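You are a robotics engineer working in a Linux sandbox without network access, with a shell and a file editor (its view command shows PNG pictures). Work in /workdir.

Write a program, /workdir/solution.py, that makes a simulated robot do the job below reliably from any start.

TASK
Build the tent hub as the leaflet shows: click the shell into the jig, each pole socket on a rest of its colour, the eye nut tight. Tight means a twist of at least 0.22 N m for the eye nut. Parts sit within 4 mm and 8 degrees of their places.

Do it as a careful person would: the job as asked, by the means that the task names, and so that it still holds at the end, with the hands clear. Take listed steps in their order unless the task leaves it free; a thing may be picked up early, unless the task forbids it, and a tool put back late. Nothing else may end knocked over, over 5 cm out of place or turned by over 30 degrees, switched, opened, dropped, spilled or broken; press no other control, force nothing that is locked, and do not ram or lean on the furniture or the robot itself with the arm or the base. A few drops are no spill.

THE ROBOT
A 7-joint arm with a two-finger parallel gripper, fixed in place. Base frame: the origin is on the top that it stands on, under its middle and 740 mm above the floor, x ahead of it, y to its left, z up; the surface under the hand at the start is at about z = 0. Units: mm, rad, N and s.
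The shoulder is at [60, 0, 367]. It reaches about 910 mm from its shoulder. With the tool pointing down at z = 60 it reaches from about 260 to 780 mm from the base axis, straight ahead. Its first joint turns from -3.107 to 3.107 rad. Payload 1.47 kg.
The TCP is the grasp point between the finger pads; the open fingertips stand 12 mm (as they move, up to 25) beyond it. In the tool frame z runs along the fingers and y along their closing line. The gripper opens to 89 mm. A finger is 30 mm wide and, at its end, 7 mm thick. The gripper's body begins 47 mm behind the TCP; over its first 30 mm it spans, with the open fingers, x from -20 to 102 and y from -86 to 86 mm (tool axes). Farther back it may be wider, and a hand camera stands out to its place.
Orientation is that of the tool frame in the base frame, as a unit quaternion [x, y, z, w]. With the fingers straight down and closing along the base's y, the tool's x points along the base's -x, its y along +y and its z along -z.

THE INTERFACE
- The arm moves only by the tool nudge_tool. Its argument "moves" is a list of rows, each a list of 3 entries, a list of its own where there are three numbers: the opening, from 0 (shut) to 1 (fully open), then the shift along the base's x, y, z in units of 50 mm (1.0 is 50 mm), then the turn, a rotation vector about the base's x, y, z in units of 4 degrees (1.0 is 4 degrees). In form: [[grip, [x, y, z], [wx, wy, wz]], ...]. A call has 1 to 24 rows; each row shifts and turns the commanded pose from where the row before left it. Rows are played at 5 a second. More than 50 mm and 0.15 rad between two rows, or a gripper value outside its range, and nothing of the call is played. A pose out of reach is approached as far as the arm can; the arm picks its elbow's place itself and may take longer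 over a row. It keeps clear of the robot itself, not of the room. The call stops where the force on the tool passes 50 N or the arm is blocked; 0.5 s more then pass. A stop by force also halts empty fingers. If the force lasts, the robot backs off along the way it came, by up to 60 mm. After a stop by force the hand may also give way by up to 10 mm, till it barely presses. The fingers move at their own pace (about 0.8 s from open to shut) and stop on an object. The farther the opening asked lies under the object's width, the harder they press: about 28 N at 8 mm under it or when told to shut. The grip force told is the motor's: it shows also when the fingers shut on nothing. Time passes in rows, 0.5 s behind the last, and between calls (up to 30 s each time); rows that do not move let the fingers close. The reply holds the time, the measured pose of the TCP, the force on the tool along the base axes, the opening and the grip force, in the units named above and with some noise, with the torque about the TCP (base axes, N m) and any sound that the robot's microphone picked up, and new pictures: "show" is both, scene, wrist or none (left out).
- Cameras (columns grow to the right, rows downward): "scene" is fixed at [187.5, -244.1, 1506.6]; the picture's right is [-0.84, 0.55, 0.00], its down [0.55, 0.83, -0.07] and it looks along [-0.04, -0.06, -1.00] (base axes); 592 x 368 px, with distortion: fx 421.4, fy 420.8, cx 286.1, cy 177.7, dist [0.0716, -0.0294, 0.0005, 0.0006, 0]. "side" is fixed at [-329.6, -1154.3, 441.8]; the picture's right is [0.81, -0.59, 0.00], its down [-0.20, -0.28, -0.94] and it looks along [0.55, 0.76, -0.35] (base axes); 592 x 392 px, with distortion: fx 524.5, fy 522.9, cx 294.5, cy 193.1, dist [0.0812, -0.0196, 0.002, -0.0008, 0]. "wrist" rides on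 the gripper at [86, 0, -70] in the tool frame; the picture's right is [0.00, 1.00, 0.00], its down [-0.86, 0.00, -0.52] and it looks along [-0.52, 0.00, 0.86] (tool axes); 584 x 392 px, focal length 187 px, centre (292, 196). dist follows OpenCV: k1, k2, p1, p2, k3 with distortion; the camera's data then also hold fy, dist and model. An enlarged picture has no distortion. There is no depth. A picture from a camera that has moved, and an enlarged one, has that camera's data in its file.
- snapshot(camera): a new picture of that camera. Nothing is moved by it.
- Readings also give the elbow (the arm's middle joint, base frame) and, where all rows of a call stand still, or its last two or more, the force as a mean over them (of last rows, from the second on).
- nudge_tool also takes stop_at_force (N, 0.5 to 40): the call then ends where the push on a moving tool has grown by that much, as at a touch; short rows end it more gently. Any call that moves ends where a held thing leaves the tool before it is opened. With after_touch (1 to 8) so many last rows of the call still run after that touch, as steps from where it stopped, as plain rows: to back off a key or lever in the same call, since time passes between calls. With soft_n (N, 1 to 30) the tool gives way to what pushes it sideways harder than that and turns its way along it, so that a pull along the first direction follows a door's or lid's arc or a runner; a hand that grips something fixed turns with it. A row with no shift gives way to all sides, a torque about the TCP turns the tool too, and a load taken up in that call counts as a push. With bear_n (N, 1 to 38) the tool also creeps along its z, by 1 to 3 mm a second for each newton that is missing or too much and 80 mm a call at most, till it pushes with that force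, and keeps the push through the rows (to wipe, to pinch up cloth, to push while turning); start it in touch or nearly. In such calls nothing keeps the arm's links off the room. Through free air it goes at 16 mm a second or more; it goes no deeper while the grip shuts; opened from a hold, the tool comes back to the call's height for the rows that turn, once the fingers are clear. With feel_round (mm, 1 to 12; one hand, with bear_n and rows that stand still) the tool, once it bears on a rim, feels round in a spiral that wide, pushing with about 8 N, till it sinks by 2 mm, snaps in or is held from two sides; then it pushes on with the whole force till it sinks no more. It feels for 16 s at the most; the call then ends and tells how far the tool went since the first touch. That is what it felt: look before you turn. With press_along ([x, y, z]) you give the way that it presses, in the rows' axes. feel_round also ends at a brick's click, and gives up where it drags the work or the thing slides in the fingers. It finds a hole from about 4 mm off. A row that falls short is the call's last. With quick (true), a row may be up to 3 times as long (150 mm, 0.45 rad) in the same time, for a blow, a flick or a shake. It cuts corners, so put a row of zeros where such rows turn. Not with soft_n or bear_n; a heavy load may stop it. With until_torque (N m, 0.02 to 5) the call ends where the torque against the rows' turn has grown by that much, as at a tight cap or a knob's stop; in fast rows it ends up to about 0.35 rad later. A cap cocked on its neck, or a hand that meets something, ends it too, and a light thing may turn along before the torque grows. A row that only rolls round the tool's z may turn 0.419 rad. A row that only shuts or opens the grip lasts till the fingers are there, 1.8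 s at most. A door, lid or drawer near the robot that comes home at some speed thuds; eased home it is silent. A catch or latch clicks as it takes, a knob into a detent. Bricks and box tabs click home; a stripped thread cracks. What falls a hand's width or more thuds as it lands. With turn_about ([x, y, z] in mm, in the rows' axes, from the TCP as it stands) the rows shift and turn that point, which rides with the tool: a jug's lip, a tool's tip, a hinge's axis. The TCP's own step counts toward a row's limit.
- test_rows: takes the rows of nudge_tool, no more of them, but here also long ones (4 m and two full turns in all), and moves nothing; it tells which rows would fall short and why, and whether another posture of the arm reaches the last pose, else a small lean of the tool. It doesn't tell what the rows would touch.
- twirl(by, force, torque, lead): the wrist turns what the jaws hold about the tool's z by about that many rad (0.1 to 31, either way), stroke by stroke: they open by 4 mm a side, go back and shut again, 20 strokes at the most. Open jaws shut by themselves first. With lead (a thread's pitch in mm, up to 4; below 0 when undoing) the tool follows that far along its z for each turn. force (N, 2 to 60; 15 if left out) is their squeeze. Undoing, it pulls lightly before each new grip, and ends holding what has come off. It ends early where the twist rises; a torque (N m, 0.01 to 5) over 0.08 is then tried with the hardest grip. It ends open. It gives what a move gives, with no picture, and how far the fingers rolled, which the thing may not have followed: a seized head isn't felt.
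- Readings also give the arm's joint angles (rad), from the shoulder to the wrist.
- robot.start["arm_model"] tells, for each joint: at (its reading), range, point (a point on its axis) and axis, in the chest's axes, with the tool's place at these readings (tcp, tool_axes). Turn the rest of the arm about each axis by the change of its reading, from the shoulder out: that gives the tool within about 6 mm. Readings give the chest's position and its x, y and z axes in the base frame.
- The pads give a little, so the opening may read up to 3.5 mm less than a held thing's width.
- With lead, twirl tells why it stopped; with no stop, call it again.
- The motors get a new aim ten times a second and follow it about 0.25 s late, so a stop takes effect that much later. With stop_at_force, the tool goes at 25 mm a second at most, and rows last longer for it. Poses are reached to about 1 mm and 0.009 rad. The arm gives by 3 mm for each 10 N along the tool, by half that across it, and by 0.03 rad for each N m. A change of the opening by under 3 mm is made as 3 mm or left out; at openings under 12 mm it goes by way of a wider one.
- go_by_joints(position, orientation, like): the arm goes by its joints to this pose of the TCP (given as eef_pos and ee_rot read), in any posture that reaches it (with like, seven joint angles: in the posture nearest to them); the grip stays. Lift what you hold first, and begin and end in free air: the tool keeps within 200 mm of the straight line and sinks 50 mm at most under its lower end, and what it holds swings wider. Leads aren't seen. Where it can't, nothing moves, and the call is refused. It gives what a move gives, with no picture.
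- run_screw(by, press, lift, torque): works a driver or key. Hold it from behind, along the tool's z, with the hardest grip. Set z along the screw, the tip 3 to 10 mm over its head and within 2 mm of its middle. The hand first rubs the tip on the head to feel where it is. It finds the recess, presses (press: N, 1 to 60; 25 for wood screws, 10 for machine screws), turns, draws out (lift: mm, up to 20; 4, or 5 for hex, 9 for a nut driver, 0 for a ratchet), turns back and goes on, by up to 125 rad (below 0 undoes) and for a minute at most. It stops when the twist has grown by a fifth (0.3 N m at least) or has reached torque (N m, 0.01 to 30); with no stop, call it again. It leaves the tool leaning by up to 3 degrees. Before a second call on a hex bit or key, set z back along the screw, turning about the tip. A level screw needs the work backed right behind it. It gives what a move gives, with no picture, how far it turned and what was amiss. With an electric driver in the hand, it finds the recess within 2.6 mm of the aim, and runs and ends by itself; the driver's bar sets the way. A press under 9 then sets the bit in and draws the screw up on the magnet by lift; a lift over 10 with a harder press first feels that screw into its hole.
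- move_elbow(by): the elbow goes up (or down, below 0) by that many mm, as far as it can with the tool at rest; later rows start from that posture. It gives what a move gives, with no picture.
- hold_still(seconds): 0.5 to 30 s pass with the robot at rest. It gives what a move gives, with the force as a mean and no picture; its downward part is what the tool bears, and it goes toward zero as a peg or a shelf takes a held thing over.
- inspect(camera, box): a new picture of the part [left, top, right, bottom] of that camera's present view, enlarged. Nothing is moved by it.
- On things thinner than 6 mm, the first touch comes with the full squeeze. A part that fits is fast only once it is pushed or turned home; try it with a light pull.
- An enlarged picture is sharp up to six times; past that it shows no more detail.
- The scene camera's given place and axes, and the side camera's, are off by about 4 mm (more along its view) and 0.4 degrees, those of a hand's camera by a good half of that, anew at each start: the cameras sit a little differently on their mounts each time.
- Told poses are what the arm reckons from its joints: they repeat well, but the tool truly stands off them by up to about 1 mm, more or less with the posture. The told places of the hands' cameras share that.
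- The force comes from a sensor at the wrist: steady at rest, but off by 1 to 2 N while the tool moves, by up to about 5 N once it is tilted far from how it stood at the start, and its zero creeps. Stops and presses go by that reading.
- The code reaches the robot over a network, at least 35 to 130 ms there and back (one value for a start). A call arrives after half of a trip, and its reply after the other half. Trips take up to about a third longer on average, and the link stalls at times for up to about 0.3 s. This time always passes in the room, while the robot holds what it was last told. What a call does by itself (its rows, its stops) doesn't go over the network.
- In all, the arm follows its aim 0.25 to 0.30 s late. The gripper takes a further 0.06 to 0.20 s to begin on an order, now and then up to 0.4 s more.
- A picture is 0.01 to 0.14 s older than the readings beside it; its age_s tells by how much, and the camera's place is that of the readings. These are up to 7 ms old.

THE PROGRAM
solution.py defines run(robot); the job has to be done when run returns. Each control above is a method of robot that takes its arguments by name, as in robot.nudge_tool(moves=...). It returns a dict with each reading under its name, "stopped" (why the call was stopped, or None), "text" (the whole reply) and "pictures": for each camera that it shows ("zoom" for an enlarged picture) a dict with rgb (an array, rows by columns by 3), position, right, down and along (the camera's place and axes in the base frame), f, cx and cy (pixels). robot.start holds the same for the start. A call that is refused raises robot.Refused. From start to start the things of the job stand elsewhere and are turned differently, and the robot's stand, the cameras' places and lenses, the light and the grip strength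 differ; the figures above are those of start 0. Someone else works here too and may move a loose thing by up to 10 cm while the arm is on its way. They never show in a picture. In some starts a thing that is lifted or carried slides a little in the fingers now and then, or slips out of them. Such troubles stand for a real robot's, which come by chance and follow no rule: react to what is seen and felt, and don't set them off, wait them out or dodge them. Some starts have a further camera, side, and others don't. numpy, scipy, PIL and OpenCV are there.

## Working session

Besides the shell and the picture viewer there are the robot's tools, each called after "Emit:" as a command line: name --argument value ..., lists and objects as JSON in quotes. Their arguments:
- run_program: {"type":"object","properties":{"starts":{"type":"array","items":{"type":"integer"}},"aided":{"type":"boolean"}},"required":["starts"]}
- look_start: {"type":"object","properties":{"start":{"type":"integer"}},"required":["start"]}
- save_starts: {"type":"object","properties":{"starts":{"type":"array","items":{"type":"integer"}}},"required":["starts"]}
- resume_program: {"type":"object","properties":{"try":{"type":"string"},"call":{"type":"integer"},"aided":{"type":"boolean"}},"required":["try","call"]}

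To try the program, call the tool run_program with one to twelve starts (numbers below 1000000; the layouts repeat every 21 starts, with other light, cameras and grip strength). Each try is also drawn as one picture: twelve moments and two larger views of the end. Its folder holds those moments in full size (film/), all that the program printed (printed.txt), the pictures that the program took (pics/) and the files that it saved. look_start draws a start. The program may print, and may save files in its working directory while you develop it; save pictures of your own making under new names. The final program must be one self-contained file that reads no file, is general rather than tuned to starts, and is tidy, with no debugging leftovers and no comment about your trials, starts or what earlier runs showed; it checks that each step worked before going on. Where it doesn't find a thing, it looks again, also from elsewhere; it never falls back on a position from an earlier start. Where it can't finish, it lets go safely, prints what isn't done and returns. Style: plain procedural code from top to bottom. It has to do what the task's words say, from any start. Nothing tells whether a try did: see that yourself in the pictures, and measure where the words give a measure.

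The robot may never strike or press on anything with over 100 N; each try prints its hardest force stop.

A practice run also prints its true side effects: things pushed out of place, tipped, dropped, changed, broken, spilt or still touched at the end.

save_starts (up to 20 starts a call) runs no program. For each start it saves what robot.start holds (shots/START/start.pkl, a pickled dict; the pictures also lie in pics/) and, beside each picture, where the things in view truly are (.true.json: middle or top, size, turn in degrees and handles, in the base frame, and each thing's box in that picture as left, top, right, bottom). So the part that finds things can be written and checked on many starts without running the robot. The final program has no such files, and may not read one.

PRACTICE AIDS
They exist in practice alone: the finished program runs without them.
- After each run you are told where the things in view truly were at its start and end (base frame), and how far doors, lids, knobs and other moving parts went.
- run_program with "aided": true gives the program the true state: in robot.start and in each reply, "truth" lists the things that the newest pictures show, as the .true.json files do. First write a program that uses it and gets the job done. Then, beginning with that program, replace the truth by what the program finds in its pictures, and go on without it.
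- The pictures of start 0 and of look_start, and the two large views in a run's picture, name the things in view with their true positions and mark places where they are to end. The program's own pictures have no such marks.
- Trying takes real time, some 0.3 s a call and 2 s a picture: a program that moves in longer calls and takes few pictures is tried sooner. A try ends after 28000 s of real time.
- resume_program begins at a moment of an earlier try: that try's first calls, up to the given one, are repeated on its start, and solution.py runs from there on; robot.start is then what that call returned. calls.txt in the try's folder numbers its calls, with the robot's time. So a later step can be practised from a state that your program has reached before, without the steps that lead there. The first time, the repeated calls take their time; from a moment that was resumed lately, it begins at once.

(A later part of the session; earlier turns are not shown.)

Emit:
run_program --starts '[166,167,168,169,170,171,172,173,174,175,176,177]'

```text
start 166: the program ran to its end; ended at 855 s after 431 calls; force stops 0; side effects: none; picture: runs/068_start166/film.png
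truly, at the start (base frame, mm): buffer ring middle [279.0, -208.0, 9.0], turned -148.0 degrees; blue pole socket middle [181.0, -7.0, 9.0], turned 132.0 degrees; blue pole socket middle [373.0, 137.0, 9.0], turned -37.0 degrees; blue pole socket middle [302.0, 318.0, 9.0], turned -3.0 degrees; blue pole socket middle [261.0, 235.0, 9.0], turned 114.0 degrees; red pole socket middle [186.0, -71.0, 9.0], turned -80.0 degrees; red pole socket middle [524.0, 20.0, 9.0], turned 100.0 degrees; hub cover middle [632.0, -341.0, 9.0], turned 179.0 degrees; thick washer middle [369.0, -253.0, 4.0], turned -2.0 degrees; hub shell middle [525.0, -197.0, 33.0], turned 105.0 degrees; eye nut middle [384.0, -351.0, 9.0], turned -9.0 degrees
truly, at the end (base frame, mm): buffer ring middle [382.0, -42.0, 26.0], turned -103.0 degrees; blue pole socket middle [333.0, 6.0, 26.0], turned 135.0 degrees; blue pole socket middle [449.0, -24.0, 26.0], turned 15.0 degrees; blue pole socket middle [431.0, -91.0, 26.0], turned -45.0 degrees; blue pole socket middle [400.0, 24.0, 26.0], turned 75.0 degrees; red pole socket middle [315.0, -60.0, 26.0], turned -165.0 degrees; red pole socket middle [365.0, -109.0, 26.0], turned -105.0 degrees; hub cover middle [382.0, -42.0, 45.0], turned -151.0 degrees; thick washer middle [382.0, -42.0, 58.0], turned 28.0 degrees; hub shell middle [382.0, -42.0, 38.0], turned 135.0 degrees; eye nut middle [382.0, -42.0, 88.0], turned 118.0 degrees; leaflet middle [636.0, 124.0, 133.0], turned -46.0 degrees; socket rest middle [177.0, 156.0, 9.0], turned -45.0 degrees
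The tent hub is built and the eye nut is tight.

start 167: the program ran to its end; ended at 1025 s after 517 calls; force stops 0; side effects: none; picture: runs/068_start167/film.png
truly, at the start (base frame, mm): buffer ring middle [561.0, 79.0, 9.0], turned -100.0 degrees; blue pole socket middle [100.0, 381.0, 9.0], turned -155.0 degrees; blue pole socket middle [238.0, 415.0, 9.0], turned -21.0 degrees; blue pole socket middle [399.0, 111.0, 9.0], turned -27.0 degrees; blue pole socket middle [155.0, 245.0, 17.0], turned 88.0 degrees; red pole socket middle [75.0, 249.0, 17.0], turned 88.0 degrees; red pole socket middle [250.0, 252.0, 17.0], turned 159.0 degrees; hub cover middle [784.0, 366.0, 9.0], turned -68.0 degrees; thick washer middle [510.0, 450.0, 4.0], turned -68.0 degrees; hub shell middle [630.0, 302.0, 33.0], turned 16.0 degrees; eye nut middle [692.0, 76.0, 9.0], turned -76.0 degrees; socket rest middle [135.0, 250.0, 9.0], turned -2.0 degrees; leaflet middle [538.0, 604.0, 133.0], turned -3.0 degrees
truly, at the end (base frame, mm): buffer ring middle [450.0, 290.0, 26.0], turned -61.0 degrees; blue pole socket middle [381.0, 291.0, 26.0], turned 180.0 degrees; blue pole socket middle [519.0, 291.0, 26.0], turned 0.0 degrees; blue pole socket middle [485.0, 350.0, 26.0], turned 60.0 degrees; blue pole socket middle [416.0, 349.0, 26.0], turned 120.0 degrees; red pole socket middle [484.0, 232.0, 26.0], turned -60.0 degrees; red pole socket middle [416.0, 230.0, 26.0], turned -120.0 degrees; hub cover middle [451.0, 290.0, 45.0], turned -54.0 degrees; thick washer middle [451.0, 290.0, 58.0], turned -84.0 degrees; hub shell middle [450.0, 290.0, 38.0], turned 0.0 degrees; eye nut middle [450.0, 290.0, 88.0], turned 162.0 degrees; leaflet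 middle [538.0, 604.0, 133.0], turned -3.0 degrees; socket rest middle [135.0, 250.0, 9.0], turned -2.0 degrees
The tent hub is built and the eye nut is tight.

start 168: the program ran to its end; ended at 894 s after 455 calls; force stops 0; side effects: none; picture: runs/068_start168/film.png
truly, at the start (base frame, mm): buffer ring middle [105.0, -546.0, 9.0], turned 166.0 degrees; blue pole socket middle [350.0, -100.0, 9.0], turned -135.0 degrees; blue pole socket middle [231.0, -165.0, 17.0], turned 0.0 degrees; blue pole socket middle [386.0, 33.0, 9.0], turned -139.0 degrees; blue pole socket middle [259.0, 32.0, 17.0], turned 87.0 degrees; red pole socket middle [28.0, -227.0, 9.0], turned -94.0 degrees; red pole socket middle [221.0, -213.0, 9.0], turned -176.0 degrees; hub cover middle [-9.0, -582.0, 9.0], turned 92.0 degrees; thick washer middle [221.0, -549.0, 4.0], turned 94.0 degrees; hub shell middle [342.0, -694.0, 33.0], turned 28.0 degrees; eye nut middle [375.0, -520.0, 9.0], turned 168.0 degrees; leaflet middle [522.0, -396.0, 133.0], turned -90.0 degrees; socket rest middle [235.0, -65.0, 9.0], turned -90.0 degrees
truly, at the end (base frame, mm): buffer ring middle [240.0, -350.0, 26.0], turned -179.0 degrees; blue pole socket middle [299.0, -317.0, 26.0], turned 30.0 degrees; blue pole socket middle [300.0, -385.0, 26.0], turned -30.0 degrees; blue pole socket middle [241.0, -282.0, 26.0], turned 90.0 degrees; blue pole socket middle [240.0, -420.0, 26.0], turned -90.0 degrees; red pole socket middle [180.0, -385.0, 26.0], turned -150.0 degrees; red pole socket middle [179.0, -315.0, 26.0], turned 150.0 degrees; hub cover middle [240.0, -351.0, 45.0], turned 121.0 degrees; thick washer middle [240.0, -351.0, 58.0], turned 109.0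 degrees; hub shell middle [240.0, -350.0, 38.0], turned 30.0 degrees; eye nut middle [240.0, -350.0, 88.0], turned 72.0 degrees; leaflet middle [522.0, -396.0, 133.0], turned -90.0 degrees; socket rest middle [235.0, -65.0, 9.0], turned -90.0 degrees
The tent hub is built and the eye nut is tight.

start 169: the program ran to its end; ended at 927 s after 461 calls; force stops 0; side effects: none; picture: runs/068_start169/film.png
truly, at the start (base frame, mm): buffer ring middle [621.0, -496.0, 9.0], turned -28.0 degrees; blue pole socket middle [130.0, 288.0, 9.0], turned 5.0 degrees; blue pole socket middle [316.0, -130.0, 9.0], turned 90.0 degrees; blue pole socket middle [288.0, 155.0, 17.0], turned -135.0 degrees; blue pole socket middle [267.0, -65.0, 9.0], turned 170.0 degrees; red pole socket middle [238.0, 160.0, 17.0], turned 45.0 degrees; red pole socket middle [468.0, 85.0, 9.0], turned 23.0 degrees; hub cover middle [697.0, -178.0, 9.0], turned -77.0 degrees; thick washer middle [836.0, -228.0, 4.0], turned -169.0 degrees; hub shell middle [376.0, -263.0, 33.0], turned -16.0 degrees; eye nut middle [673.0, -342.0, 9.0], turned -102.0 degrees; leaflet middle [699.0, 105.0, 133.0], turned -44.0 degrees; socket rest middle [283.0, 120.0, 9.0], turned -45.0 degrees
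truly, at the end (base frame, mm): buffer ring middle [488.0, -78.0, 26.0], turned 2.0 degrees; blue pole socket middle [537.0, -127.0, 26.0], turned -45.0 degrees; blue pole socket middle [440.0, -29.0, 26.0], turned 135.0 degrees; blue pole socket middle [555.0, -61.0, 26.0], turned 15.0 degrees; blue pole socket middle [507.0, -10.0, 26.0], turned 75.0 degrees; red pole socket middle [422.0, -95.0, 26.0], turned -165.0 degrees; red pole socket middle [471.0, -145.0, 26.0], turned -105.0 degrees; hub cover middle [488.0, -78.0, 45.0], turned -77.0 degrees; thick washer middle [488.0, -78.0, 58.0], turned -169.0 degrees; hub shell middle [488.0, -78.0, 38.0], turned 15.0 degrees; eye nut middle [488.0, -78.0, 88.0], turned -77.0 degrees; leaflet middle [699.0, 105.0, 133.0], turned -44.0 degrees; socket rest middle [283.0, 120.0, 9.0], turned -45.0 degrees
The tent hub is built and the eye nut is tight.

start 170: the program ran to its end; ended at 813 s after 411 calls; force stops 0; side effects: none; picture: runs/068_start170/film.png
truly, at the start (base frame, mm): buffer ring middle [603.0, -438.0, 9.0], turned 49.0 degrees; blue pole socket middle [302.0, 289.0, 9.0], turned -5.0 degrees; blue pole socket middle [410.0, 120.0, 9.0], turned -23.0 degrees; blue pole socket middle [198.0, -21.0, 9.0], turned -20.0 degrees; blue pole socket middle [363.0, 212.0, 9.0], turned -109.0 degrees; red pole socket middle [294.0, -196.0, 9.0], turned -57.0 degrees; red pole socket middle [64.0, 253.0, 9.0], turned -108.0 degrees; hub cover middle [798.0, -301.0, 9.0], turned 48.0 degrees; thick washer middle [449.0, -253.0, 4.0], turned -180.0 degrees; hub shell middle [638.0, -182.0, 33.0], turned -37.0 degrees; eye nut middle [544.0, -310.0, 9.0], turned -150.0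 degrees; leaflet middle [680.0, 135.0, 133.0], turned -53.0 degrees
truly, at the end (base frame, mm): buffer ring middle [453.0, -43.0, 26.0], turned 65.0 degrees; blue pole socket middle [502.0, -91.0, 26.0], turned -45.0 degrees; blue pole socket middle [518.0, -25.0, 26.0], turned 15.0 degrees; blue pole socket middle [470.0, 25.0, 26.0], turned 75.0 degrees; blue pole socket middle [403.0, 6.0, 26.0], turned 135.0 degrees; red pole socket middle [435.0, -109.0, 26.0], turned -105.0 degrees; red pole socket middle [385.0, -61.0, 26.0], turned -165.0 degrees; hub cover middle [453.0, -42.0, 45.0], turned 62.0 degrees; thick washer middle [453.0, -42.0, 58.0], turned -150.0 degrees; hub shell middle [453.0, -42.0, 38.0], turned -45.0 degrees; eye nut middle [453.0, -42.0, 88.0], turned -60.0 degrees; leaflet middle [680.0, 135.0, 133.0], turned -53.0 degrees; socket rest middle [247.0, 156.0, 9.0], turned -45.0 degrees
The tent hub is built and the eye nut is tight.

start 171: the program ran to its end; ended at 859 s after 438 calls; force stops 0; side effects: none; picture: runs/068_start171/film.png
truly, at the start (base frame, mm): buffer ring middle [685.0, -381.0, 9.0], turned -70.0 degrees; blue pole socket middle [74.0, 308.0, 9.0], turned -132.0 degrees; blue pole socket middle [248.0, 159.0, 17.0], turned -35.0 degrees; blue pole socket middle [276.0, 274.0, 9.0], turned 149.0 degrees; blue pole socket middle [412.0, 200.0, 9.0], turned -98.0 degrees; red pole socket middle [385.0, 341.0, 9.0], turned -112.0 degrees; red pole socket middle [242.0, -132.0, 9.0], turned 97.0 degrees; hub cover middle [739.0, -268.0, 9.0], turned 34.0 degrees; thick washer middle [489.0, -279.0, 4.0], turned 26.0 degrees; hub shell middle [558.0, -148.0, 33.0], turned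 108.0 degrees; eye nut middle [344.0, -224.0, 9.0], turned 154.0 degrees; leaflet middle [656.0, 199.0, 133.0], turned -49.0 degrees; socket rest middle [212.0, 191.0, 9.0], turned -45.0 degrees
truly, at the end (base frame, mm): buffer ring middle [417.0, -7.0, 26.0], turned -40.0 degrees; blue pole socket middle [467.0, -57.0, 26.0], turned -45.0 degrees; blue pole socket middle [484.0, 12.0, 26.0], turned 15.0 degrees; blue pole socket middle [435.0, 60.0, 26.0], turned 75.0 degrees; blue pole socket middle [369.0, 43.0, 26.0], turned 135.0 degrees; red pole socket middle [351.0, -25.0, 26.0], turned -165.0 degrees; red pole socket middle [399.0, -73.0, 26.0], turned -105.0 degrees; hub cover middle [418.0, -7.0, 45.0], turned 48.0 degrees; thick washer middle [417.0, -7.0, 58.0], turned 56.0 degrees; hub shell middle [417.0, -7.0, 38.0], turned 135.0 degrees; eye nut middle [417.0, -7.0, 88.0], turned -47.0 degrees; leaflet middle [656.0, 199.0, 133.0], turned -49.0 degrees; socket rest middle [212.0, 191.0, 9.0], turned -45.0 degrees
The tent hub is built and the eye nut is tight.

start 172: the program ran to its end; ended at 1029 s after 519 calls; force stops 0; side effects: none; picture: runs/068_start172/film.png
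truly, at the start (base frame, mm): buffer ring middle [456.0, 136.0, 9.0], turned 1.0 degrees; blue pole socket middle [572.0, -583.0, 9.0], turned 152.0 degrees; blue pole socket middle [484.0, -422.0, 9.0], turned -111.0 degrees; blue pole socket middle [666.0, -199.0, 9.0], turned 70.0 degrees; blue pole socket middle [733.0, -250.0, 9.0], turned -130.0 degrees; red pole socket middle [580.0, -491.0, 9.0], turned -23.0 degrees; red pole socket middle [571.0, -327.0, 9.0], turned -117.0 degrees; hub cover middle [225.0, -102.0, 9.0], turned 21.0 degrees; thick washer middle [557.0, -59.0, 4.0], turned -97.0 degrees; hub shell middle [397.0, 24.0, 33.0], turned -128.0 degrees; eye nut middle [351.0, -154.0, 9.0], turned 122.0 degrees; leaflet middle [204.0, -413.0, 133.0], turned 133.0 degrees; socket rest middle [672.0, -439.0, 9.0], turned 135.0 degrees
truly, at the end (base frame, mm): buffer ring middle [467.0, -240.0, 26.0], turned -59.0 degrees; blue pole socket middle [418.0, -192.0, 26.0], turned 135.0 degrees; blue pole socket middle [449.0, -307.0, 26.0], turned -105.0 degrees; blue pole socket middle [515.0, -290.0, 26.0], turned -45.0 degrees; blue pole socket middle [399.0, -259.0, 26.0], turned -165.0 degrees; red pole socket middle [533.0, -222.0, 26.0], turned 15.0 degrees; red pole socket middle [485.0, -174.0, 26.0], turned 75.0 degrees; hub cover middle [467.0, -241.0, 45.0], turned 17.0 degrees; thick washer middle [466.0, -241.0, 58.0], turned -122.0 degrees; hub shell middle [467.0, -241.0, 38.0], turned -165.0 degrees; eye nut middle [467.0, -241.0, 88.0], turned 103.0 degrees; leaflet middle [204.0, -413.0, 133.0], turned 133.0 degrees; socket rest middle [672.0, -439.0, 9.0], turned 135.0 degrees
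The tent hub is built and the eye nut is tight.

start 173: the program ran to its end; ended at 941 s after 449 calls; force stops 0; side effects: none; picture: runs/068_start173/film.png
truly, at the start (base frame, mm): buffer ring middle [11.0, -530.0, 9.0], turned -178.0 degrees; blue pole socket middle [395.0, 121.0, 17.0], turned -128.0 degrees; blue pole socket middle [644.0, 53.0, 9.0], turned -23.0 degrees; blue pole socket middle [417.0, -162.0, 9.0], turned 81.0 degrees; blue pole socket middle [532.0, 73.0, 9.0], turned -126.0 degrees; red pole socket middle [173.0, -4.0, 9.0], turned 21.0 degrees; red pole socket middle [338.0, 71.0, 17.0], turned -34.0 degrees; thick washer middle [290.0, -330.0, 4.0], turned 69.0 degrees; hub shell middle [10.0, -252.0, 33.0], turned -83.0 degrees; eye nut middle [180.0, -438.0, 9.0], turned -74.0 degrees; leaflet middle [490.0, -354.0, 133.0], turned -131.0 degrees
truly, at the end (base frame, mm): buffer ring middle [241.0, -170.0, 26.0], turned -125.0 degrees; blue pole socket middle [290.0, -120.0, 26.0], turned 45.0 degrees; blue pole socket middle [259.0, -237.0, 26.0], turned -75.0 degrees; blue pole socket middle [307.0, -188.0, 26.0], turned -15.0 degrees; blue pole socket middle [191.0, -218.0, 26.0], turned -135.0 degrees; red pole socket middle [222.0, -105.0, 26.0], turned 105.0 degrees; red pole socket middle [174.0, -151.0, 26.0], turned 165.0 degrees; hub cover middle [241.0, -170.0, 45.0], turned 61.0 degrees; thick washer middle [241.0, -170.0, 58.0], turned 84.0 degrees; hub shell middle [240.0, -170.0, 38.0], turned -15.0 degrees; eye nut middle [240.0, -170.0, 88.0], turned 88.0 degrees; leaflet middle [490.0, -354.0, 133.0], turned -131.0 degrees; socket rest middle [375.0, 118.0, 9.0], turned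 -124.0 degrees
The tent hub is built and the eye nut is tight.

start 174: the program ran to its end; ended at 848 s after 428 calls; force stops 0; side effects: none; picture: runs/068_start174/film.png
truly, at the start (base frame, mm): buffer ring middle [340.0, -245.0, 9.0], turned 107.0 degrees; blue pole socket middle [167.0, 258.0, 9.0], turned 18.0 degrees; blue pole socket middle [246.0, -198.0, 9.0], turned -160.0 degrees; blue pole socket middle [482.0, 48.0, 9.0], turned -46.0 degrees; blue pole socket middle [359.0, 173.0, 9.0], turned 145.0 degrees; red pole socket middle [238.0, 89.0, 17.0], turned 45.0 degrees; red pole socket middle [322.0, 4.0, 17.0], turned 45.0 degrees; hub cover middle [741.0, -476.0, 9.0], turned -134.0 degrees; thick washer middle [667.0, -414.0, 4.0], turned 58.0 degrees; hub shell middle [683.0, -229.0, 33.0], turned -106.0 degrees; eye nut middle [439.0, -356.0, 9.0], turned 11.0 degrees; socket rest middle [283.0, 50.0, 9.0], turned -45.0 degrees; leaflet middle [780.0, -3.0, 133.0], turned -46.0 degrees
truly, at the end (base frame, mm): buffer ring middle [488.0, -149.0, 26.0], turned 122.0 degrees; blue pole socket middle [555.0, -131.0, 26.0], turned 15.0 degrees; blue pole socket middle [439.0, -100.0, 26.0], turned 135.0 degrees; blue pole socket middle [536.0, -198.0, 26.0], turned -45.0 degrees; blue pole socket middle [505.0, -82.0, 26.0], turned 75.0 degrees; red pole socket middle [421.0, -167.0, 26.0], turned -165.0 degrees; red pole socket middle [470.0, -216.0, 26.0], turned -105.0 degrees; hub cover middle [488.0, -149.0, 45.0], turned -120.0 degrees; thick washer middle [488.0, -149.0, 58.0], turned 73.0 degrees; hub shell middle [488.0, -148.0, 38.0], turned -105.0 degrees; eye nut middle [488.0, -148.0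, 88.0], turned 103.0 degrees; leaflet middle [780.0, -3.0, 133.0], turned -46.0 degrees; socket rest middle [283.0, 50.0, 9.0], turned -45.0 degrees
The tent hub is built and the eye nut is tight.

start 175: the program ran to its end; ended at 855 s after 431 calls; force stops 0; side effects: none; picture: runs/068_start175/film.png
truly, at the start (base frame, mm): buffer ring middle [231.0, -599.0, 9.0], turned -99.0 degrees; blue pole socket middle [357.0, 1.0, 9.0], turned -118.0 degrees; blue pole socket middle [373.0, -113.0, 9.0], turned 136.0 degrees; blue pole socket middle [45.0, -228.0, 9.0], turned -68.0 degrees; red pole socket middle [231.0, 95.0, 17.0], turned 0.0 degrees; red pole socket middle [256.0, 17.0, 17.0], turned 86.0 degrees; hub cover middle [168.0, -731.0, 9.0], turned 117.0 degrees; thick washer middle [371.0, -571.0, 4.0], turned -5.0 degrees; hub shell middle [288.0, -439.0, 33.0], turned -176.0 degrees; eye nut middle [106.0, -577.0, 9.0], turned -72.0 degrees; leaflet middle [538.0, -201.0, 133.0], turned -91.0 degrees; socket rest middle [235.0, 35.0, 9.0], turned -90.0 degrees
truly, at the end (base frame, mm): buffer ring middle [240.0, -251.0, 26.0], turned -85.0 degrees; blue pole socket middle [301.0, -285.0, 26.0], turned -30.0 degrees; blue pole socket middle [240.0, -319.0, 26.0], turned -90.0 degrees; blue pole socket middle [301.0, -216.0, 26.0], turned 30.0 degrees; blue pole socket middle [241.0, -182.0, 26.0], turned 90.0 degrees; red pole socket middle [180.0, -284.0, 26.0], turned -150.0 degrees; red pole socket middle [181.0, -215.0, 26.0], turned 150.0 degrees; hub cover middle [240.0, -250.0, 45.0], turned 87.0 degrees; thick washer middle [240.0, -251.0, 58.0], turned -5.0 degrees; hub shell middle [240.0, -250.0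, 38.0], turned -150.0 degrees; eye nut middle [240.0, -250.0, 88.0], turned 73.0 degrees; leaflet middle [538.0, -201.0, 133.0], turned -91.0 degrees; socket rest middle [235.0, 35.0, 9.0], turned -90.0 degrees
The tent hub is built and the eye nut is tight.

start 176: the program ran to its end; ended at 1105 s after 570 calls; force stops 0; side effects: none; picture: runs/068_start176/film.png
truly, at the start (base frame, mm): buffer ring middle [688.0, -466.0, 9.0], turned -32.0 degrees; blue pole socket middle [418.0, 137.0, 9.0], turned -90.0 degrees; blue pole socket middle [346.0, -169.0, 9.0], turned 160.0 degrees; blue pole socket middle [301.0, 96.0, 17.0], turned 45.0 degrees; blue pole socket middle [525.0, 71.0, 9.0], turned -22.0 degrees; red pole socket middle [273.0, 125.0, 17.0], turned 45.0 degrees; red pole socket middle [360.0, 236.0, 9.0], turned -3.0 degrees; hub cover middle [849.0, -247.0, 9.0], turned -80.0 degrees; thick washer middle [453.0, -424.0, 4.0], turned 56.0 degrees; hub shell middle [691.0, -197.0, 33.0], turned 58.0 degrees; eye nut middle [668.0, -338.0, 9.0], turned -116.0 degrees; socket rest middle [318.0, 85.0, 9.0], turned -45.0 degrees; leaflet middle [706.0, 121.0, 133.0], turned -40.0 degrees
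truly, at the end (base frame, mm): buffer ring middle [523.0, -112.0, 26.0], turned -15.0 degrees; blue pole socket middle [542.0, -47.0, 26.0], turned 75.0 degrees; blue pole socket middle [474.0, -64.0, 26.0], turned 135.0 degrees; blue pole socket middle [590.0, -96.0, 26.0], turned 15.0 degrees; blue pole socket middle [572.0, -163.0, 26.0], turned -45.0 degrees; red pole socket middle [457.0, -131.0, 26.0], turned -165.0 degrees; red pole socket middle [506.0, -180.0, 26.0], turned -105.0 degrees; hub cover middle [524.0, -113.0, 45.0], turned -81.0 degrees; thick washer middle [523.0, -113.0, 58.0], turned 90.0 degrees; hub shell middle [523.0, -113.0, 38.0], turned 75.0 degrees; eye nut middle [523.0, -113.0, 88.0], turned 74.0 degrees; leaflet middle [706.0, 121.0, 133.0], turned -40.0 degrees; socket rest middle [318.0, 85.0, 9.0], turned -45.0 degrees
The tent hub is built and the eye nut is tight.

start 177: the program ran to its end; ended at 989 s after 497 calls; force stops 0; side effects: none; picture: runs/068_start177/film.png
truly, at the start (base frame, mm): buffer ring middle [804.0, -174.0, 9.0], turned 3.0 degrees; blue pole socket middle [314.0, -102.0, 9.0], turned 178.0 degrees; blue pole socket middle [423.0, -23.0, 9.0], turned -123.0 degrees; blue pole socket middle [301.0, 96.0, 17.0], turned 45.0 degrees; blue pole socket middle [502.0, 105.0, 9.0], turned 38.0 degrees; red pole socket middle [403.0, 272.0, 9.0], turned -134.0 degrees; red pole socket middle [402.0, 140.0, 9.0], turned -15.0 degrees; hub cover middle [724.0, -312.0, 9.0], turned 144.0 degrees; thick washer middle [456.0, -280.0, 4.0], turned 48.0 degrees; hub shell middle [559.0, -441.0, 33.0], turned 85.0 degrees; eye nut middle [726.0, -86.0, 9.0], turned 26.0 degrees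; socket rest middle [318.0, 85.0, 9.0], turned -45.0 degrees; leaflet middle [762.0, 101.0, 133.0], turned -44.0 degrees
truly, at the end (base frame, mm): buffer ring middle [523.0, -113.0, 26.0], turned -15.0 degrees; blue pole socket middle [474.0, -65.0, 26.0], turned 135.0 degrees; blue pole socket middle [573.0, -162.0, 26.0], turned -45.0 degrees; blue pole socket middle [542.0, -47.0, 26.0], turned 75.0 degrees; blue pole socket middle [590.0, -95.0, 26.0], turned 15.0 degrees; red pole socket middle [457.0, -131.0, 26.0], turned -165.0 degrees; red pole socket middle [506.0, -180.0, 26.0], turned -105.0 degrees; hub cover middle [524.0, -113.0, 45.0], turned 155.0 degrees; thick washer middle [524.0, -113.0, 58.0], turned 79.0 degrees; hub shell middle [523.0, -113.0, 38.0], turned 135.0 degrees; eye nut middle [523.0, -113.0, 88.0], turned 118.0 degrees; leaflet middle [762.0, 101.0, 133.0], turned -44.0 degrees; socket rest middle [318.0, 85.0, 9.0], turned -45.0 degrees
The tent hub is built and the eye nut is tight.
```

```bash
cd /workdir; ls; ls dev; cat dev/chk.sh; dev/chk.sh 068
```

```text
dev
dev_027
dev_031
dev_037
dev_040
dev_046
dev_053
dev_058
dev_061
pics
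runs
shots
solution.py
start0
base0.py
build.sh
chk.sh
e1.py
e2.py
e3.py
e4.py
fix_start0.npy
hooks.py
meas.py
mont.py
off.py
p1_geom.py
p2_shapes.py
p3_vision.py
p4_plan.py
p5_move.py
p6_find.py
p7_task.py
p8_run.py
resume.txt
sub.py
sum.sh
t_97.py
t_board.py
t_bug.py
t_cp.py
t_drop.py
t_ends.py
t_ends2.py
t_ends3.py
t_ends4.py
t_false.py
t_foot.py
t_foot2.py
t_h3.py
t_held.py
t_held2.py
t_inplace.py
t_inplace2.py
t_leaf.py
t_loc.py
t_mc.py
t_mc2.py
t_nut.py
t_plan.py
t_rad.py
t_route.py
t_speed.py
t_w68.py
t_wash.py
t_wash2.py
tr.py
tr.sh
truth.py
util.py
views.py
x1.py
x10.py
x11.py
x12.py
x2.py
x20.py
x21.py
x22.py
x23.py
x24.py
x25.json
x25.py
x26.py
x27.py
x28.py
x29.py
x3.py
x30.py
x31.py
x4.py
x5.py
x6.py
x7.py
x8.py
x9.py
#!/bin/bash
# chk.sh RUN : sounds, top twist, nut set-downs, counts of drops
for d in /workdir/runs/$1*; do f=$d/trace.txt
echo $(basename $d) $(grep -oE "heard: [a-z ,]+" $f | cut -c8- | tr '\n' '|') "T" $(grep -B14 'tighten end' $f | grep -oE ' T [-0-9.]+' | cut -c4- | sort -g | tail -1) "nut:" $(sed -n '/pick eye nut seat True/,$p' $f | grep -oE 'set_down left [-0-9.]+' | cut -c15-) "| lost:" $(grep -E '> locate' $f | awk '{print $3}' | uniq) "| pushes" $(grep -c plan_push $f); done
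068_start166 snap| T 0.37 nut: 8.0 | lost: | pushes 0
068_start167 snap| T 0.34 nut: 7.9 | lost: buffer blue eye | pushes 0
068_start168 snap| T 0.38 nut: 7.7 | lost: | pushes 0
068_start169 snap| T 0.42 nut: -0.2 8.2 | lost: eye | pushes 0
068_start170 snap| T 0.32 nut: 8.0 | lost: | pushes 0
068_start171 snap| T 0.33 nut: 7.7 | lost: | pushes 0
068_start172 snap| T 0.37 nut: 8.7 | lost: red washer eye | pushes 3
068_start173 snap| T 0.39 nut: 7.6 | lost: red | pushes 0
068_start174 snap| T 0.34 nut: 7.8 | lost: blue | pushes 0
068_start175 snap| T 0.36 nut: 9.7 | lost: | pushes 0
068_start176 snap|pop|snap| T 0.4 nut: 14.0 10.1 10.3 2.2 10.5 9.5 11.6 2.2 11.1 | lost: | pushes 0
068_start177 snap| T 0.39 nut: 8.1 | lost: shell | pushes 1
```

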